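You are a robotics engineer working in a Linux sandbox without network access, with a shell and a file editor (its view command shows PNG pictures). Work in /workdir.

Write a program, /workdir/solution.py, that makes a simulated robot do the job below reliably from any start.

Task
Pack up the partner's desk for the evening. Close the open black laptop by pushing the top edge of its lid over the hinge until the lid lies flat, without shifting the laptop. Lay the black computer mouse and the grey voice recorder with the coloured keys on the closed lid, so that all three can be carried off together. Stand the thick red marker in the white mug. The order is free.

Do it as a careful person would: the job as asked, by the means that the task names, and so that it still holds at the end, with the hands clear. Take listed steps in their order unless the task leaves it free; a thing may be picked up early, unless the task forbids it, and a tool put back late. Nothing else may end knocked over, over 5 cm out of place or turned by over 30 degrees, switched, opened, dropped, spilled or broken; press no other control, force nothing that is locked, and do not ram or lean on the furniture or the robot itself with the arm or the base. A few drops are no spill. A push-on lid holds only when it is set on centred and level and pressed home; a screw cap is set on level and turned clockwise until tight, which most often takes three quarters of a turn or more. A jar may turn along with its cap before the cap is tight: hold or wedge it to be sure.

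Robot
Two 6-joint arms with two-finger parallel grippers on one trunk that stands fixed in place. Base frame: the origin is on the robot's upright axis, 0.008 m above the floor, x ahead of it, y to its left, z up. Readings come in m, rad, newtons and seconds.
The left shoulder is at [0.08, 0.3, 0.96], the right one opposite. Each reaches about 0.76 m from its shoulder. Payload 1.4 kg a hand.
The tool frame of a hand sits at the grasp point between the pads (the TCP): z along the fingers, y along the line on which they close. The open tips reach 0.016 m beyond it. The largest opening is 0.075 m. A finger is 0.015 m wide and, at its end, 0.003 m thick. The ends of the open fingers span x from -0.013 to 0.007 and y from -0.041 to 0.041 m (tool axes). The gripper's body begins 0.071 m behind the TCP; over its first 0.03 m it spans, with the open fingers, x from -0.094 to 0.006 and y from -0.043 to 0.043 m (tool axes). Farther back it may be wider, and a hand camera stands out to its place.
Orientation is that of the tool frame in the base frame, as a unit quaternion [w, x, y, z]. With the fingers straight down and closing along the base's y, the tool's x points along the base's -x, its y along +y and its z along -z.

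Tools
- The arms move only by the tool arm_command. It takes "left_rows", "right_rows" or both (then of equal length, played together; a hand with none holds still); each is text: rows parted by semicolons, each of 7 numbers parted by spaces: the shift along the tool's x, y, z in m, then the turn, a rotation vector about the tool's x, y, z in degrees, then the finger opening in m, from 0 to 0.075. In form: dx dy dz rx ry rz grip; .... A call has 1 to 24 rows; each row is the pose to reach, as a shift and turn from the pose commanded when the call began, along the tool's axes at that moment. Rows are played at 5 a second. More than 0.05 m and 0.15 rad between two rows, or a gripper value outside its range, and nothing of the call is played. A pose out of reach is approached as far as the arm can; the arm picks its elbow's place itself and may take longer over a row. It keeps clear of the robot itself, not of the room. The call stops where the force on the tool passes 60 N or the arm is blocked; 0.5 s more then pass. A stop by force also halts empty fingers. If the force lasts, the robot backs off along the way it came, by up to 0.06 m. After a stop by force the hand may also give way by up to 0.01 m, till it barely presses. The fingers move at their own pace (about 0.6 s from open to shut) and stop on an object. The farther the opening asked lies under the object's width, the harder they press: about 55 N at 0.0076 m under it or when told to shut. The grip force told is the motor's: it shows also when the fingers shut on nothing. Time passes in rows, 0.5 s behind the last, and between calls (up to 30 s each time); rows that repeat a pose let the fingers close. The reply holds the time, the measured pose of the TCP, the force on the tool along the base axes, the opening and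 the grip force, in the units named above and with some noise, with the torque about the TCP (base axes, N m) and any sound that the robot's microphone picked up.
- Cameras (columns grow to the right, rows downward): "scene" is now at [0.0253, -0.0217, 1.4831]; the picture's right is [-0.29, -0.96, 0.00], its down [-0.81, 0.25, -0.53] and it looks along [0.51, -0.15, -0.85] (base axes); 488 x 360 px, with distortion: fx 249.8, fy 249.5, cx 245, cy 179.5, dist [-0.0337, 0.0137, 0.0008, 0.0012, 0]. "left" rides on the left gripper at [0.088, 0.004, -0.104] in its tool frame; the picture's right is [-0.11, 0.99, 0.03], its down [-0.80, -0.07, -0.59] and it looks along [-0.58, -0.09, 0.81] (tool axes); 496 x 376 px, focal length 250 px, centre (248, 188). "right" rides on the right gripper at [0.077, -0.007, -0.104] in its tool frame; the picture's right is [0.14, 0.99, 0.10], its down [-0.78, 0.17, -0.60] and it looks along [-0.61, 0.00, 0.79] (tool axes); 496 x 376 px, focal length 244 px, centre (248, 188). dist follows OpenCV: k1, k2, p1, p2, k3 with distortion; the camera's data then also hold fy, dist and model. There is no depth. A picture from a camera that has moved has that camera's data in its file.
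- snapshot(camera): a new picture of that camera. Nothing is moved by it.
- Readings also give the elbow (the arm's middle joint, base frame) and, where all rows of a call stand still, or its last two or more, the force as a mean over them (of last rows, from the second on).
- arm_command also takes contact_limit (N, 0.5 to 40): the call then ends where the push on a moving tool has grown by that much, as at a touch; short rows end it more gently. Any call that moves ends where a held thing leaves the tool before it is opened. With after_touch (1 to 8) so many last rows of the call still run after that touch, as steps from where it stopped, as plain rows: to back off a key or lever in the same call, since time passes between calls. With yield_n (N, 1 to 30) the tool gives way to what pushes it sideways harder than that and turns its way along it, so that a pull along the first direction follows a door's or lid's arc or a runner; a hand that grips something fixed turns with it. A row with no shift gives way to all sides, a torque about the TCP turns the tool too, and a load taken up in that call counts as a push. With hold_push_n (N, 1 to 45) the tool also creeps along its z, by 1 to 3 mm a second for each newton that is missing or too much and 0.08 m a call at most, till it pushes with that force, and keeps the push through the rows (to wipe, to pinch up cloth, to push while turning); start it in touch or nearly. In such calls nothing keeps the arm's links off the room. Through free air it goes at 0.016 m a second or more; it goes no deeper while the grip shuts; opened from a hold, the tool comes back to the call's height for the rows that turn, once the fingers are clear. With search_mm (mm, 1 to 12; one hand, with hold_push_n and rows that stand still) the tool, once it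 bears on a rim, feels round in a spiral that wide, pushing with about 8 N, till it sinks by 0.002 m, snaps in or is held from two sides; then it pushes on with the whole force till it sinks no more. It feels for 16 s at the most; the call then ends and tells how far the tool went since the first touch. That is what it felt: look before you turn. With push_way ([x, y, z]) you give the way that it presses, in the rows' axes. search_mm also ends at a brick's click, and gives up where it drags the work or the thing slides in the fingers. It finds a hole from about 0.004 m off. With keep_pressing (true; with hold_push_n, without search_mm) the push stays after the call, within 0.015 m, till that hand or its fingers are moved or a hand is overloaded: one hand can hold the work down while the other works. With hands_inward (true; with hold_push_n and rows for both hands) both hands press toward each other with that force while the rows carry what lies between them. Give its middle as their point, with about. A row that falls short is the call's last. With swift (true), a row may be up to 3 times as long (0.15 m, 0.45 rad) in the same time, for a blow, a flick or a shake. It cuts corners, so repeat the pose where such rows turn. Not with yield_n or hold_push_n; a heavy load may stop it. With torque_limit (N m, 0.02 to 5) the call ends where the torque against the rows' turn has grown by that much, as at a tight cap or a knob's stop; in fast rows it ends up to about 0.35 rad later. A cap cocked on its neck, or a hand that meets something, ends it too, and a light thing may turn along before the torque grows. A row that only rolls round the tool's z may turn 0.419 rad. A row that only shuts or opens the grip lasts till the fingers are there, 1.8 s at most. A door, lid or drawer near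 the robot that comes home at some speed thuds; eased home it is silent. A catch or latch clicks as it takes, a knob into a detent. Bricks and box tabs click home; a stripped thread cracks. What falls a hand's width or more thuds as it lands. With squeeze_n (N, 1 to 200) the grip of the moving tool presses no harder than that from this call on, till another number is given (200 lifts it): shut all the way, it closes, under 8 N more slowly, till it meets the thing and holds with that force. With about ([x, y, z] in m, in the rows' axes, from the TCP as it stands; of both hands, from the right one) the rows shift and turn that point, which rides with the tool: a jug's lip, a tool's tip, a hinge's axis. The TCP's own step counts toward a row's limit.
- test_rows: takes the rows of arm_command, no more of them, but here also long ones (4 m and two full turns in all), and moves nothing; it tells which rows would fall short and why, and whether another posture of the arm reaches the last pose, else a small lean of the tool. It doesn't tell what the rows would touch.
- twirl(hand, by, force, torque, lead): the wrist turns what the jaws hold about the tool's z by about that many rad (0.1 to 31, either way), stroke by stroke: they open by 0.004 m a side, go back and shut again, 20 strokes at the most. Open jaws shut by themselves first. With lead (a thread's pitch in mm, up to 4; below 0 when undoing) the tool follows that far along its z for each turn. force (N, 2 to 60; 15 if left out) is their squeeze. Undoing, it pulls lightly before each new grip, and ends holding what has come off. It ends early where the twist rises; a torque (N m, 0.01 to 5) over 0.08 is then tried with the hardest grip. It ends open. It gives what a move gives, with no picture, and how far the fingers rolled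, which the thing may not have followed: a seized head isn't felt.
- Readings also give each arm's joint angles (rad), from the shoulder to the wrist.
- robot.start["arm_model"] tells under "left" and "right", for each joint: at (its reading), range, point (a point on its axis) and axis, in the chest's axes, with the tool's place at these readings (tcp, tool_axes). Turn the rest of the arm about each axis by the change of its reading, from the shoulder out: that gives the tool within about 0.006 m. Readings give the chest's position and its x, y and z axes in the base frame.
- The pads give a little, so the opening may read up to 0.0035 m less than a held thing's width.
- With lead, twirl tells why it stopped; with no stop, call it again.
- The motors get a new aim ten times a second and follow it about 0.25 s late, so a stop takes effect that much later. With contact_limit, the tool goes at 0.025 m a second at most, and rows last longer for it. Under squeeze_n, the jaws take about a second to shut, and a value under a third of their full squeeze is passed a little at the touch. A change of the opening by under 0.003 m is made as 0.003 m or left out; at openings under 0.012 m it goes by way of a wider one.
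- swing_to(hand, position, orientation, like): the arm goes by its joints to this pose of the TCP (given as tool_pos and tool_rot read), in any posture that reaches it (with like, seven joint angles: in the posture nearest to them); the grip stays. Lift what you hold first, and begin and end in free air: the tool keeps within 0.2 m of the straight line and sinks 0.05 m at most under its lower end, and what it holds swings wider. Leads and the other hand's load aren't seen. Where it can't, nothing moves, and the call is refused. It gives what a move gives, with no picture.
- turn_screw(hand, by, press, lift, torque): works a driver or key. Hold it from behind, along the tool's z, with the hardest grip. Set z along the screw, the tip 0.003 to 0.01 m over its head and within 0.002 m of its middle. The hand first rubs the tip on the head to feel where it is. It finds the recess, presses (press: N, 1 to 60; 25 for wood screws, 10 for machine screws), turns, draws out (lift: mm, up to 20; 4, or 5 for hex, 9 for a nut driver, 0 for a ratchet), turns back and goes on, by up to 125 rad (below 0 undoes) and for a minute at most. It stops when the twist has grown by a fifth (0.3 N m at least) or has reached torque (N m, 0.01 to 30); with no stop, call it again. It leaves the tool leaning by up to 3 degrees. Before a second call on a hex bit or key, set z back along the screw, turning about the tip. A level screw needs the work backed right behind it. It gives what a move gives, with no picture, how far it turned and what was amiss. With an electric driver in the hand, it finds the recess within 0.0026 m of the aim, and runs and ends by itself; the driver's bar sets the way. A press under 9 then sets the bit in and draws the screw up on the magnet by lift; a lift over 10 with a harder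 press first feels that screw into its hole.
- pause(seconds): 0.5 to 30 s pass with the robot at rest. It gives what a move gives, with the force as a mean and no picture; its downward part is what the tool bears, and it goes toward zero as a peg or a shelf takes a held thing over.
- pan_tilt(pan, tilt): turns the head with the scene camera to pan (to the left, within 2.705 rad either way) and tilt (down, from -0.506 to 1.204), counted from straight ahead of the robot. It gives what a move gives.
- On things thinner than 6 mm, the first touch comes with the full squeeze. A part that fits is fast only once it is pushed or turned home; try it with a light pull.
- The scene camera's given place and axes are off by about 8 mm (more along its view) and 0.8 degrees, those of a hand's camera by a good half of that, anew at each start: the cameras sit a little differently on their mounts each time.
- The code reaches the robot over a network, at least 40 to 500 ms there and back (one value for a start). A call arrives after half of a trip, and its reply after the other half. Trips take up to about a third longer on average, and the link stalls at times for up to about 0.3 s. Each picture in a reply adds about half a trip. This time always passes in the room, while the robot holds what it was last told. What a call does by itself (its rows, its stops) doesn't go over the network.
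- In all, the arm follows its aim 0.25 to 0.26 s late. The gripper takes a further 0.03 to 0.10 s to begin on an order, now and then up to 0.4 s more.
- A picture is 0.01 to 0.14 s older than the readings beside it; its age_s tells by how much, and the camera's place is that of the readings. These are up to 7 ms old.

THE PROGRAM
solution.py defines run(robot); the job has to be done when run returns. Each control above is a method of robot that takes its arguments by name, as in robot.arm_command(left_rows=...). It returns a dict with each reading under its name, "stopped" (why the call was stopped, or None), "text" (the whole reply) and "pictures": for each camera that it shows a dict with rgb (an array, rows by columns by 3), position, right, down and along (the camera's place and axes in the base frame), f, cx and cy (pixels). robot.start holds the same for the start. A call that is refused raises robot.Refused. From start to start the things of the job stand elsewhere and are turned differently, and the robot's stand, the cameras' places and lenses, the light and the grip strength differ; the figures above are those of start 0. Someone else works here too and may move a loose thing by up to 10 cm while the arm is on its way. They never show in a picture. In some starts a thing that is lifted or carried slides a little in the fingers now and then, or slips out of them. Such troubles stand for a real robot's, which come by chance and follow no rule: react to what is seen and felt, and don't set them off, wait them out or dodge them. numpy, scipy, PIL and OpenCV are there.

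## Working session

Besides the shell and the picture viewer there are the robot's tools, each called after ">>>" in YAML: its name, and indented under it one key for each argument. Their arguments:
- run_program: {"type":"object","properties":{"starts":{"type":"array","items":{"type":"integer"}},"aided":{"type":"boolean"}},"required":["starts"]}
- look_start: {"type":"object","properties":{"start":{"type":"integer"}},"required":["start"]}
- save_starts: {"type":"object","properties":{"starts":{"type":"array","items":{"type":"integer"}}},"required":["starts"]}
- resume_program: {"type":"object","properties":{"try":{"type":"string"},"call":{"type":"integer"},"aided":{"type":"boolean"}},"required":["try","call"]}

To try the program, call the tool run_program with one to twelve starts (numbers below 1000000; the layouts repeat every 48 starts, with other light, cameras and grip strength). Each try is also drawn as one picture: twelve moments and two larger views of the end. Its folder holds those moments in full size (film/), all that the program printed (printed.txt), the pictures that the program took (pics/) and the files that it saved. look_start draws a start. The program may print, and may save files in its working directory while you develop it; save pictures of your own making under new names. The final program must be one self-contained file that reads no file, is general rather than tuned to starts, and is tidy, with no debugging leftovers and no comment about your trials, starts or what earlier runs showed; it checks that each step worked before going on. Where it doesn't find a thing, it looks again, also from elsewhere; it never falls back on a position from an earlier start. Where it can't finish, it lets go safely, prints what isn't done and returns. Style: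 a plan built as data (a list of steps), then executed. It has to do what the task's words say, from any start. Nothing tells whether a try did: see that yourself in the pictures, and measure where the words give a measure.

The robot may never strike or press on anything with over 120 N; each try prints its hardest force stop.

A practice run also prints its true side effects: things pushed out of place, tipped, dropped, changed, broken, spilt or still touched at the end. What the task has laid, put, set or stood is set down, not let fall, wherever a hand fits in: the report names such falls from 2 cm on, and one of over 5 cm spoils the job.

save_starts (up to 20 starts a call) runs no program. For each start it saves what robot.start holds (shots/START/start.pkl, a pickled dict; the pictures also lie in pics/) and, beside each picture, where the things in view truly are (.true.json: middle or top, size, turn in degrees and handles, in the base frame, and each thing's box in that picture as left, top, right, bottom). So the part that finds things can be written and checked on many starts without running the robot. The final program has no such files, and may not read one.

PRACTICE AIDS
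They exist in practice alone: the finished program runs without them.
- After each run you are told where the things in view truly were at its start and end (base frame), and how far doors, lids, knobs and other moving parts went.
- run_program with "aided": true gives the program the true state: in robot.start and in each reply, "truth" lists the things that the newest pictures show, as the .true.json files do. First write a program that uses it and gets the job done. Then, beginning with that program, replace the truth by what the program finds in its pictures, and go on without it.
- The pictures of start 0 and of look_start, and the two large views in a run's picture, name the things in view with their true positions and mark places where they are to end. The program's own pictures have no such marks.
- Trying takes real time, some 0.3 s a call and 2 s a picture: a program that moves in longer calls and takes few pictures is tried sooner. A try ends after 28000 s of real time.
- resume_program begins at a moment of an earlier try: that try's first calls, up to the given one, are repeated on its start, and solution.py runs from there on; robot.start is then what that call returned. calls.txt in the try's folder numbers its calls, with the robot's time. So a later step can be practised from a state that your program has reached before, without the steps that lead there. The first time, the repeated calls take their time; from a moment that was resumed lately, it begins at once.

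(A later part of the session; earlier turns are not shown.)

>>> run_program:
  starts: [0,3,5,16]
  aided: true

```text
start 0: the program ran to its end; ended at 428 s after 323 calls; force stops 0; side effects: none; picture: runs/026_start0/film.png
truly, at the start (base frame, m): partner laptop lid middle [0.522, -0.343, 0.879], turned to 105.0 degrees (shut 0.0, open 105.0); computer mouse middle [0.7, 0.03, 0.761], turned 54.0 degrees; partner laptop middle [0.535, -0.191, 0.749], turned 175.0 degrees; voice recorder middle [0.553, 0.064, 0.753], turned -77.0 degrees; marker middle [0.496, 0.194, 0.751], turned 28.0 degrees; mug middle [0.648, 0.178, 0.79], turned 171.0 degrees; voice recorder play key middle [0.506, 0.053, 0.766], slid to -0.0 (shut 0.0, open 0.002); voice recorder stop key middle [0.527, 0.059, 0.766], slid to -0.0 (shut 0.0, open 0.002); voice recorder record key middle [0.549, 0.064, 0.766], slid to -0.0 (shut 0.0, open 0.002); partner laptop power key middle [0.379, -0.275, 0.755], slid to -0.0 (shut 0.0, open 0.002); partner laptop print key middle [0.383, -0.222, 0.755], slid to -0.0 (shut 0.0, open 0.002); mobile phone middle [0.54, -0.866, 0.747], turned -90.0 degrees
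truly, at the end (base frame, m): partner laptop lid middle [0.535, -0.19, 0.763], turned to -0.0 degrees (shut 0.0, open 105.0); computer mouse middle [0.562, -0.175, 0.785], turned 175.0 degrees; partner laptop middle [0.535, -0.191, 0.749], turned 175.0 degrees; voice recorder middle [0.436, -0.175, 0.776], turned -4.0 degrees; marker middle [0.672, 0.184, 0.812], turned 44.0 degrees; mug middle [0.649, 0.178, 0.79], turned 171.0 degrees; voice recorder play key middle [0.433, -0.223, 0.789], slid to -0.0 (shut 0.0, open 0.002); voice recorder stop key middle [0.435, -0.201, 0.789], slid to -0.0 (shut 0.0, open 0.002); voice recorder record key middle [0.436, -0.179, 0.789], slid to -0.0 (shut 0.0, open 0.002)
truly, parts that move: partner laptop lid turns from 0 (shut) to 105 (open) degrees: 105 at the start, -0 to 105 on the way, -0 at the end; voice recorder play key slides from 0 (shut) to 2 (open) mm: -0 at the start, -0 to -0 on the way, -0 at the end; voice recorder stop key slides from 0 (shut) to 2 (open) mm: -0 at the start, -0 to -0 on the way, -0 at the end; voice recorder record key slides from 0 (shut) to 2 (open) mm: -0 at the start, -0 to -0 on the way, -0 at the end; partner laptop power key slides from 0 (shut) to 2 (open) mm: -0 at the start, -0 to -0 on the way, -0 at the end; partner laptop print key slides from 0 (shut) to 2 (open) mm: -0 at the start, -0 to -0 on the way, -0 at the end
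Setback: the recorder is no longer where it was seen
Setback: the mouse is no longer where it was seen
The desk is packed up.

start 3: the program ran to its end; ended at 331 s after 268 calls; force stops 0; side effects: none; picture: runs/026_start3/film.png
truly, at the start (base frame, m): partner laptop lid middle [0.609, -0.326, 0.885], turned to 105.0 degrees (shut 0.0, open 105.0); computer mouse middle [0.611, -0.034, 0.768], turned -83.0 degrees; partner laptop middle [0.458, -0.305, 0.755], turned -98.0 degrees; voice recorder middle [0.435, 0.058, 0.758], turned 133.0 degrees; marker middle [0.436, 0.341, 0.756], turned -87.0 degrees; mug middle [0.625, 0.204, 0.795], turned 63.0 degrees; partner laptop print key middle [0.48, -0.459, 0.762], slid to -0.0 (shut 0.0, open 0.002); partner laptop power key middle [0.533, -0.466, 0.762], slid to -0.0 (shut 0.0, open 0.002); voice recorder play key middle [0.47, 0.091, 0.771], slid to -0.0 (shut 0.0, open 0.002); voice recorder stop key middle [0.454, 0.076, 0.771], slid to -0.0 (shut 0.0, open 0.002); voice recorder record key middle [0.438, 0.06, 0.771], slid to -0.0 (shut 0.0, open 0.002); summons sheet middle [0.792, 0.442, 0.748], its own corners [[0.634, 0.533, 0.748], [0.654, 0.324, 0.748], [0.95, 0.351, 0.748], [0.93, 0.56, 0.748]], 100% lying open
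truly, at the end (base frame, m): partner laptop lid middle [0.457, -0.305, 0.769], turned to -0.0 degrees (shut 0.0, open 105.0); computer mouse middle [0.431, -0.346, 0.792], turned -146.0 degrees; partner laptop middle [0.458, -0.305, 0.755], turned -98.0 degrees; voice recorder middle [0.47, -0.21, 0.783], turned 80.0 degrees; marker middle [0.616, 0.194, 0.817], turned -47.0 degrees; mug middle [0.632, 0.203, 0.795], turned 63.0 degrees; voice recorder record key middle [0.474, -0.211, 0.796], slid to -0.0 (shut 0.0, open 0.002); voice recorder stop key middle [0.495, -0.215, 0.796], slid to -0.0 (shut 0.0, open 0.002); voice recorder play key middle [0.517, -0.219, 0.796], slid to -0.0 (shut 0.0, open 0.002)
truly, parts that move: partner laptop lid turns from 0 (shut) to 105 (open) degrees: 105 at the start, -0 to 105 on the way, -0 at the end; partner laptop print key slides from 0 (shut) to 2 (open) mm: -0 at the start, -0 to -0 on the way, -0 at the end; partner laptop power key slides from 0 (shut) to 2 (open) mm: -0 at the start, -0 to -0 on the way, -0 at the end; voice recorder play key slides from 0 (shut) to 2 (open) mm: -0 at the start, -0 to -0 on the way, -0 at the end; voice recorder stop key slides from 0 (shut) to 2 (open) mm: -0 at the start, -0 to -0 on the way, -0 at the end; voice recorder record key slides from 0 (shut) to 2 (open) mm: -0 at the start, -0 to -0 on the way, -0 at the end
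Setback: stopped in row 6 (right hand): the held thing left the tool; the commanded pose is now the measured one
Setback: the mouse has slipped from the fingers
The desk is packed up.

start 5: the program ran to its end; ended at 583 s after 439 calls; force stops 0; side effects: none; picture: runs/026_start5/film.png
truly, at the start (base frame, m): partner laptop lid middle [0.597, -0.277, 0.893], turned to 102.3 degrees (shut 0.0, open 105.0); computer mouse middle [0.67, 0.046, 0.771], turned 107.0 degrees; partner laptop middle [0.457, -0.231, 0.761], turned -108.0 degrees; voice recorder middle [0.478, 0.068, 0.765], turned 14.0 degrees; marker middle [0.557, 0.281, 0.763], turned 158.0 degrees; mug middle [0.667, 0.185, 0.801], turned -84.0 degrees; partner laptop print key middle [0.452, -0.387, 0.768], slid to -0.0 (shut 0.0, open 0.002); partner laptop power key middle [0.503, -0.403, 0.768], slid to -0.0 (shut 0.0, open 0.002); voice recorder record key middle [0.479, 0.065, 0.778], slid to -0.0 (shut 0.0, open 0.002); voice recorder stop key middle [0.484, 0.043, 0.778], slid to -0.0 (shut 0.0, open 0.002); voice recorder play key middle [0.49, 0.022, 0.778], slid to -0.0 (shut 0.0, open 0.002)
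truly, at the end (base frame, m): partner laptop lid middle [0.455, -0.231, 0.775], turned to -0.0 degrees (shut 0.0, open 105.0); computer mouse middle [0.45, -0.306, 0.796], turned 56.0 degrees; partner laptop middle [0.456, -0.231, 0.761], turned -108.0 degrees; voice recorder middle [0.485, -0.161, 0.789], turned 45.0 degrees; marker middle [0.662, 0.218, 0.828], turned 146.0 degrees; mug middle [0.672, 0.183, 0.801], turned -85.0 degrees; voice recorder record key middle [0.488, -0.164, 0.802], slid to -0.0 (shut 0.0, open 0.002); voice recorder stop key middle [0.504, -0.18, 0.802], slid to -0.0 (shut 0.0, open 0.002); voice recorder play key middle [0.519, -0.195, 0.802], slid to -0.0 (shut 0.0, open 0.002)
truly, parts that move: partner laptop lid turns from 0 (shut) to 105 (open) degrees: 102.3 at the start, -0 to 102.3 on the way, -0 at the end; partner laptop print key slides from 0 (shut) to 2 (open) mm: -0 at the start, -0 to -0 on the way, -0 at the end; partner laptop power key slides from 0 (shut) to 2 (open) mm: -0 at the start, -0 to -0 on the way, -0 at the end; voice recorder record key slides from 0 (shut) to 2 (open) mm: -0 at the start, -0 to -0 on the way, -0 at the end; voice recorder stop key slides from 0 (shut) to 2 (open) mm: -0 at the start, -0 to -0 on the way, -0 at the end; voice recorder play key slides from 0 (shut) to 2 (open) mm: -0 at the start, -0 to -0 on the way, -0 at the end
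Setback: stopped in row 8 (right hand): the arm was blocked (hand on something outside); the commanded pose is now the measured one
Setback: the fingers did not close on the sides of the mouse
Setback: the mouse is no longer where it was seen
The desk is packed up.

start 16: the program ran to its end; ended at 626 s after 498 calls; force stops 0; side effects: none; picture: runs/026_start16/film.png
truly, at the start (base frame, m): partner laptop lid middle [0.669, -0.204, 0.881], turned to 105.0 degrees (shut 0.0, open 105.0); computer mouse middle [0.607, 0.12, 0.762], turned 174.0 degrees; partner laptop middle [0.517, -0.194, 0.751], turned -94.0 degrees; voice recorder middle [0.425, 0.215, 0.755], turned -172.0 degrees; marker middle [0.396, 0.359, 0.753], turned -28.0 degrees; mug middle [0.546, 0.306, 0.791], turned 110.0 degrees; voice recorder play key middle [0.418, 0.262, 0.767], slid to -0.0 (shut 0.0, open 0.002); voice recorder stop key middle [0.421, 0.24, 0.767], slid to -0.0 (shut 0.0, open 0.002); voice recorder record key middle [0.424, 0.219, 0.767], slid to -0.0 (shut 0.0, open 0.002); partner laptop print key middle [0.55, -0.346, 0.758], slid to -0.0 (shut 0.0, open 0.002); partner laptop power key middle [0.603, -0.35, 0.758], slid to -0.0 (shut 0.0, open 0.002); court diary middle [0.825, 0.208, 0.784], turned -72.0 degrees; summons sheet middle [0.761, 0.52, 0.744], its own corners [[0.599, 0.602, 0.744], [0.63, 0.394, 0.744], [0.924, 0.439, 0.744], [0.892, 0.646, 0.744]], 100% lying open
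truly, at the end (base frame, m): partner laptop lid middle [0.513, -0.195, 0.765], turned to -0.0 degrees (shut 0.0, open 105.0); computer mouse middle [0.508, -0.236, 0.786], turned 42.0 degrees; partner laptop middle [0.514, -0.195, 0.751], turned -94.0 degrees; voice recorder middle [0.529, -0.107, 0.779], turned -124.0 degrees; marker middle [0.565, 0.295, 0.814], turned -120.0 degrees; mug middle [0.547, 0.307, 0.791], turned 110.0 degrees
truly, parts that move: partner laptop lid turns from 0 (shut) to 105 (open) degrees: 105 at the start, -0 to 105 on the way, -0 at the end; voice recorder play key slides from 0 (shut) to 2 (open) mm: -0 at the start, -0 to -0 on the way, -0 at the end; voice recorder stop key slides from 0 (shut) to 2 (open) mm: -0 at the start, -0 to -0 on the way, -0 at the end; voice recorder record key slides from 0 (shut) to 2 (open) mm: -0 at the start, -0 to -0 on the way, -0 at the end; partner laptop print key slides from 0 (shut) to 2 (open) mm: -0 at the start, -0 to -0 on the way, -0 at the end; partner laptop power key slides from 0 (shut) to 2 (open) mm: -0 at the start, -0 to -0 on the way, -0 at the end
Setback: the fingers slipped off the lid
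Setback: stopped in row 8 (right hand): the arm was blocked (hand on something outside); the commanded pose is now the measured one
Setback: the right arm did not get to where it was sent
The desk is packed up.
```

```bash
cd /workdir/dev && wc -l parts/*.py && cat parts/10_geometry.py parts/20_arm.py
```

```text
  149 parts/10_geometry.py
  207 parts/20_arm.py
  149 parts/30_world.py
  345 parts/40_vision.py
  497 parts/50_planning.py
  374 parts/60_steps.py
 1721 total
"""Packs up the desk: shuts the laptop, lays the mouse and the recorder on it, stands the marker in the mug."""

import itertools
from dataclasses import dataclass, field, replace
from typing import Callable

import cv2
import numpy as np
from scipy import ndimage
from scipy.interpolate import interp1d
from scipy.optimize import least_squares, minimize
from scipy.spatial.transform import Rotation

UP = np.array([0.0, 0.0, 1.0])
DEG = np.pi / 180


class Setback(Exception):
    """A step did not go as meant; it may be tried again after a new look."""


# ---------------------------------------------------------------- geometry


def unit(v):
    v = np.asarray(v, float)
    return v / np.maximum(np.linalg.norm(v, axis=-1, keepdims=True), 1e-12)


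def dot(a, b):
    return np.sum(a * b, axis=-1)


def wrap(angle, period=2 * np.pi):
    return (angle + period / 2) % period - period / 2


def heading(angle):
    angle = np.asarray(angle, float)
    return np.stack([np.cos(angle), np.sin(angle), np.zeros_like(angle)], axis=-1)


def turn(vector):
    return Rotation.from_rotvec(vector).as_matrix()


def turn_vector(matrix):
    return Rotation.from_matrix(matrix).as_rotvec()


def frame(yaw):
    """Upright axes whose x points along the heading."""
    cos, sin = np.cos(yaw)[..., None, None], np.sin(yaw)[..., None, None]
    return cos * np.diag(1 - UP) + sin * [[0, -1, 0], [1, 0, 0], [0, 0, 0]] + np.diag(UP)


def carry(points, pos, rot):
    """Points given in the frames (pos, rot), in the base frame."""
    return points @ np.swapaxes(rot, -1, -2) + pos[..., None, :]


def grid(*axes):
    return np.array(list(itertools.product(*axes)), float)


def shortfall(value, least, ample):
    """A cost: nothing above ample, rising to one at least, and prohibitive below that."""
    return np.where(value < least, np.inf, np.clip((ample - value) / (ample - least), 0, 1) ** 2)


class Kinematics:
    """Closed-form model of one arm: a yaw joint, three pitch joints, a sideways joint and a roll."""

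    MOVING = [0, 1, 3, 4, 5, 6]

    def __init__(self, model, chest):
        point = np.array(model["point"])[self.MOVING] + chest
        axis = np.array(model["axis"])[self.MOVING]
        tcp, rot = np.array(model["tcp"]) + chest, np.array(model["tool_axes"]).T
        wrist = point[5] + axis[5] * dot(point[4] - point[5], axis[5])
        self.base = np.array([point[0, 0], point[0, 1], point[1, 2]])
        self.offset = np.linalg.norm(point[1] - self.base)
        self.links = [np.linalg.norm(b - a) for a, b in zip(point[1:4], [point[2], point[3], wrist])]
        self.wrist_in_tool = rot.T @ (wrist - tcp)
        angles = self.solve(tcp, rot)[0]
        across = heading(angles[0] + np.pi / 2)
        own_axes = [UP, across, across, across, unit(np.cross(across, rot[:, 2])), rot[:, 2]]
        self.sign = np.sign(dot(axis, np.array(own_axes)))
        self.zero = np.array(model["at"])[self.MOVING] - self.sign * angles
        ends = (np.array(model["range"])[self.MOVING] - self.zero[:, None]) * self.sign[:, None]
        self.low, self.high = ends.min(axis=1), ends.max(axis=1)

    def solve(self, pos, rot):
        """Angles for tool poses, and the length that the arm has to spare."""
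        upper, fore, neck = self.links
        wrist = pos + rot @ self.wrist_in_tool - self.base
        yaw = np.arctan2(wrist[..., 1], wrist[..., 0])
        out, across = heading(yaw), heading(yaw + np.pi / 2)
        z = rot[..., 2]
        side = -np.arcsin(np.clip(dot(z, across), -1, 1))
        pitch = np.arctan2(-z[..., 2], dot(z, out))
        side_axis = unit(np.cross(across, z))
        roll = np.arctan2(-dot(side_axis, rot[..., 1]), dot(side_axis, rot[..., 0]))
        r = np.hypot(wrist[..., 0], wrist[..., 1]) - self.offset - neck * np.cos(pitch)
        h = wrist[..., 2] + neck * np.sin(pitch)
        span = np.hypot(r, h)
        elbow = np.arccos(np.clip((span ** 2 - upper ** 2 - fore ** 2) / (2 * upper * fore), -1, 1))
        shoulder = -np.arctan2(h, r) - np.arctan2(fore * np.sin(elbow), upper + fore * np.cos(elbow))
        angles = np.stack([yaw, shoulder, elbow, wrap(pitch - shoulder - elbow), side, roll], axis=-1)
        return angles, upper + fore - span

    def chain(self, angles):
        """Shoulder, elbow, last pitch joint and wrist point."""
        out = heading(angles[..., 0])
        points = [self.base + self.offset * out]
        pitches = np.cumsum(angles[..., 1:4], axis=-1)
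        for k, length in enumerate(self.links):
            pitch = pitches[..., k, None]
            points.append(points[-1] + length * (np.cos(pitch) * out - np.sin(pitch) * UP))
        return np.stack(points, axis=-2)

    def pose(self, angles):
        chain = self.chain(angles)
        neck = unit(chain[..., 3, :] - chain[..., 2, :])
        across = heading(angles[..., 0] + np.pi / 2)
        side, roll = angles[..., 4, None], angles[..., 5, None]
        z = np.cos(side) * neck - np.sin(side) * across
        side_axis = np.cross(across, neck)
        x = np.cos(roll) * side_axis + np.sin(roll) * np.cross(z, side_axis)
        rot = np.stack([x, np.cross(z, x), z], axis=-1)
        return chain[..., 3, :] - rot @ self.wrist_in_tool, rot

    def levers(self, angles):
        """How the tool moves with each joint (m per rad), and the joints' axes."""
        chain, (pos, rot) = self.chain(angles), self.pose(angles)
        across = heading(angles[..., 0] + np.pi / 2)
        side_axis = np.cross(across, unit(chain[..., 3, :] - chain[..., 2, :]))
        axes = np.stack([UP + 0 * across, across, across, across, side_axis, rot[..., 2]], axis=-2)
        points = chain[..., [0, 0, 1, 2, 3, 3], :]
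        points[..., 0, :] = self.base
        return np.cross(axes, pos[..., None, :] - points), axes

    def from_readings(self, readings):
        return (np.array(readings)[self.MOVING] - self.zero) * self.sign

    def to_readings(self, angles):
        readings = np.zeros(7)
        readings[self.MOVING] = self.zero + self.sign * angles
        return readings


# ---------------------------------------------------------------- the arms

OPEN = 0.075
TIP = np.array([0.0, 0.0, 0.016])
FINGERS_DOWN = np.diag([-1.0, 1.0, -1.0])
FINGER_FRONT = 0.006
# Sections of a finger from its tip to its root: z, the x of its back, its thickness.
FINGER = np.array([[0.016, -0.006, 0.003], [0.0, -0.015, 0.007], [-0.02, -0.032, 0.012],
                   [-0.038, -0.058, 0.02], [-0.052, -0.094, 0.024], [-0.071, -0.094, 0.024]])
# The part of each joint's friction that is taken up in advance when the joint reverses (rad).
SLACK = np.array([0.003, 0.008, 0.008, 0.004, 0.004, 0.004])
# The torque with which each joint pulls toward its aim (N m per rad).
STIFFNESS = np.array([80.0, 80.0, 80.0, 10.0, 10.0, 10.0])
# How far the tool may lag behind its aim before the arm counts as blocked (m, rad).
MOST_LAG, MOST_SWING = 0.205, 0.545


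def finger_points(opening, sections=FINGER):
    return np.vstack([grid(np.linspace(back, FINGER_FRONT, 2 + int(-back / 0.035)),
                           [-opening / 2 - thickness, opening / 2 + thickness], [z])
                      for z, back, thickness in sections])


class Arm:
    """One arm: its readings, the pose it was last told to take, its shape and its moves."""

    def __init__(self, robot, side):
        self.robot, self.side, self.reply, self.other = robot, side, robot.start, None
        self.kin = Kinematics(robot.start["arm_model"][side], np.array(robot.start["chest position"]))
        self.aim = self.angles
        self.way = np.zeros(6)
        self.grip = OPEN
        self.lens = self.rot.T @ (robot.start["pictures"][side]["position"] - self.pos)
        self.rest = np.array([0.7 * np.sign(self.kin.base[1]), -1.9, 1.85, 1.35, 0.0, 0.0])

    @property
    def pos(self):
        return np.array(self.reply[self.side + "_tool_pos"])

    @property
    def rot(self):
        return Rotation.from_quat(np.roll(self.reply[self.side + "_tool_rot"], -1)).as_matrix()

    @property
    def width(self):
        return self.reply[self.side + "_width"]

    @property
    def angles(self):
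        return self.kin.solve(self.pos, self.rot)[0]

    @property
    def push(self):
        """The force with which the tool pushes, told by how far the joints lag behind their aim."""
        levers = self.kin.levers(self.angles)[0] / (STIFFNESS * SLACK)[:, None]
        return np.linalg.lstsq(levers, (self.aim - self.angles) / SLACK, rcond=None)[0]

    @property
    def stiffness(self):
        """The force for each metre that the tool is kept from its aim."""
        levers = self.kin.levers(self.angles)[0]
        return np.linalg.inv(levers.T / STIFFNESS @ levers + 0.001 * np.eye(3))

    def spheres(self, angles, opening):
        """Middles and radii of spheres that cover the fingers, hand, camera, wrist and forearm."""
        pos, rot = self.kin.pose(angles)
        _, elbow, knuckle, wrist = np.moveaxis(self.kin.chain(angles), -2, 0)
        motor = np.array([self.kin.wrist_in_tool[0], 0.0, -0.12])
        camera = self.lens + [0.005, 0.0, -0.008]
        crest = wrist - 0.04 * np.cross(heading(angles[..., 0] + np.pi / 2), unit(wrist - knuckle))
        forearm = [elbow + share * (knuckle - elbow) for share in (0.25, 0.5, 0.75, 1.0)]
        parts = [(carry(finger_points(opening), pos, rot), 0.0),
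                 (carry(grid([-0.09, -0.044, 0.002], [-0.04, 0.0, 0.04], [-0.075, -0.1]), pos, rot), 0.004),
                 (carry(np.linspace(motor, camera, 6)[2:5], pos, rot), 0.005),
                 (carry(camera[None], pos, rot), 0.016),
                 (carry(motor[None], pos, rot), 0.032),
                 (np.stack([wrist, crest] + forearm, axis=-2), 0.04)]
        return (np.concatenate([points for points, _ in parts], axis=-2),
                np.concatenate([np.full(points.shape[-2], radius) for points, radius in parts]))

    def solids(self):
        """The hand and forearm as they stand, with a margin."""
        points, radii = self.spheres(self.angles, self.width)
        stout = radii > 0.01
        return [Solid(point, np.eye(3), radius * UP, radius)
                for point, radius in zip([self.pos, *points[stout]], np.r_[0.02, radii[stout]] + 0.02)]

    def most_force(self, angles, ways):
        """The greatest force that the joints can give along each way (last but one axis)."""
        levers, axes = self.kin.levers(angles)
        lags = ways @ np.swapaxes(levers, -1, -2) / STIFFNESS
        shift, swing = np.linalg.norm([lags @ levers, lags @ axes], axis=-1)
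        room = np.where(lags > 0, (self.kin.high - angles)[..., None, :], (angles - self.kin.low)[..., None, :])
        to_stop = (np.abs(lags) / np.maximum(room - 0.02, 0.001)).max(axis=-1)
        return np.minimum(1 / np.max([shift / MOST_LAG, swing / MOST_SWING, to_stop], axis=0), 36.0)

    def strain(self, pos, rot):
        """Angles for tool poses, and a cost that grows toward the ends of the reach and of the joints."""
        angles, spare = self.kin.solve(pos, rot)
        room = np.minimum(angles - self.kin.low, self.kin.high - angles)
        room[..., 4] -= 0.2
        return angles, 2 * shortfall(spare, 0.002, 0.025) + 2 * shortfall(room.min(axis=-1), 0.05, 0.25)

    def within_reach(self, pos, rot):
        """Angles for tool poses, each drawn in toward the shoulder as far as it needs."""
        for _ in range(3):
            angles, spare = self.kin.solve(pos, rot)
            pos = pos - heading(angles[..., 0]) * np.maximum(0.001 - spare, 0)[..., None]
        return np.clip(self.kin.solve(pos, rot)[0], self.kin.low + 0.02, self.kin.high - 0.02)

    def rows(self, postures):
        start, axes = self.kin.pose(self.aim)
        pos, rot = self.kin.pose(postures)
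        table = np.column_stack([(pos - start) @ axes, turn_vector(axes.T @ rot) / DEG, np.full(len(pos), self.grip)])
        return "; ".join(" ".join(f"{value:.5f}" for value in row) for row in table)

    def follow(self, postures, pace=0.04, **options):
        """Moves through the postures, by at most pace metres a row."""
        path = [self.aim]
        for posture in postures:
            pos, rot = self.kin.pose(np.linspace(path[-1], posture, 9))
            shift = 8 * np.linalg.norm(np.diff(pos, axis=0), axis=1).max()
            swing = 8 * np.linalg.norm(turn_vector(np.swapaxes(rot[:-1], 1, 2) @ rot[1:]), axis=1).max()
            count = 1 + int(max(shift / pace, swing / 0.11, np.abs(posture - path[-1]).max() / 0.18))
            path.extend(np.linspace(path[-1], posture, count + 1)[1:])
        for step in np.diff(path, axis=0):
            self.way = np.clip(self.way + step / SLACK, -1, 1)
        for part in np.array_split(path[1:], 1 + (len(path) - 2) // 24):
            self.reply = self.other.reply = self.robot.arm_command(**{self.side + "_rows": self.rows(part)}, **options)
            self.aim = part[-1]
            if self.reply["stopped"]:
                self.aim, self.other.aim = self.angles, self.other.angles
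                raise Setback(self.reply["stopped"])
            if "out of reach" in self.reply["text"]:
                self.anchor()
                if np.linalg.norm(self.kin.pose(part[-1])[0] - self.pos) > 0.04:
                    raise Setback(f"the {self.side} arm did not get to where it was sent")

    def glide(self, shift, pace=0.02):
        """Moves in a straight line."""
        pos, rot = self.kin.pose(self.aim)
        shares = np.linspace(0, 1, 2 + int(np.linalg.norm(shift) / pace))[1:]
        self.follow([self.within_reach(pos + share * shift, rot) for share in shares])

    def settle(self, pos, rot, tolerance=0.002, rounds=4):
        """Brings the measured pose to a pose nearby, against sag and friction."""
        goal = self.within_reach(pos, rot)
        pos, rot = self.kin.pose(goal)
        for _ in range(rounds):
            if np.linalg.norm(pos - self.pos) < tolerance and np.linalg.norm(turn_vector(rot.T @ self.rot)) < 0.02:
                return
            miss = goal - self.angles
            step = np.where(np.abs(miss) > 0.0015, miss + SLACK * (np.sign(miss) - self.way), 0.0)
            self.follow([self.within_reach(*self.kin.pose(self.aim + step))], pace=0.015)

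    def bear(self, posture, force, extra=0 * UP, pace=0.02):
        """Aims so that the tool pushes at the posture; what the arm cannot give is taken off the extra first."""
        forces = np.vstack([np.linspace(force + extra, force, 10), np.linspace(force, 0 * UP, 50)])
        pos, rot = self.kin.pose(posture + forces @ self.kin.levers(posture)[0].T / STIFFNESS)
        shift, swing = np.linalg.norm([pos - self.pos, turn_vector(self.rot.T @ rot)], axis=-1)
        for aim in self.within_reach(pos, rot)[(shift < MOST_LAG) & (swing < MOST_SWING)][::6]:
            if self.may_aim(aim):
                self.follow([aim], pace)
                return

    def press(self, force):
        """Lets the robot's force control push for a moment; the aim is then unknown until the arm is anchored."""
        way = unit(force) @ self.kin.pose(self.aim)[1]
        self.follow([self.aim] * 8, hold_push_n=float(np.linalg.norm(force)), push_way=way.tolist(), keep_pressing=True)

    def may_aim(self, posture):
        return "fall short" not in self.robot.test_rows(**{self.side + "_rows": self.rows(posture[None])})["text"]

    def relax(self):
        self.follow([self.within_reach(self.pos, self.rot)])

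    def set_grip(self, opening, **options):
        self.grip = opening
        self.follow([self.aim] * 3, **options)

    def anchor(self):
        """Gives the robot a known aim again, from which later rows count."""
        angles = self.within_reach(self.pos, self.rot)
        pos, rot = self.kin.pose(angles)
        try:
            self.reply = self.robot.swing_to(hand=self.side, position=pos.tolist(),
                                             orientation=np.roll(Rotation.from_matrix(rot).as_quat(), 1).tolist(),
                                             like=self.kin.to_readings(angles).tolist())
        except self.robot.Refused:
            pass
        self.aim = angles

    def sink(self, goal):
        """Goes down in steps toward the goal and past it until the tool bears on something; gives its height over it."""
        lag = 0.0
        for _ in range(30):
            offset = self.pos - goal
            if lag > np.interp(offset[2], [0.004, 0.016], [0.008, 0.022]) or offset[2] < -0.035:
                break
            step = np.clip(offset[2] - 0.01, 0.005, 0.012)
            self.glide(-0.6 * (lag < 0.003) * np.clip(offset, -0.008, 0.008) * (1 - UP) - step * UP)
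            sunk = offset[2] - (self.pos - goal)[2]
            lag = lag + step - sunk if sunk < 0.55 * step else 0.0
            DEBUG('   sink', np.round((self.pos - goal) * 1000, 1), round(lag * 1000))
        return (self.pos - goal)[2]
```

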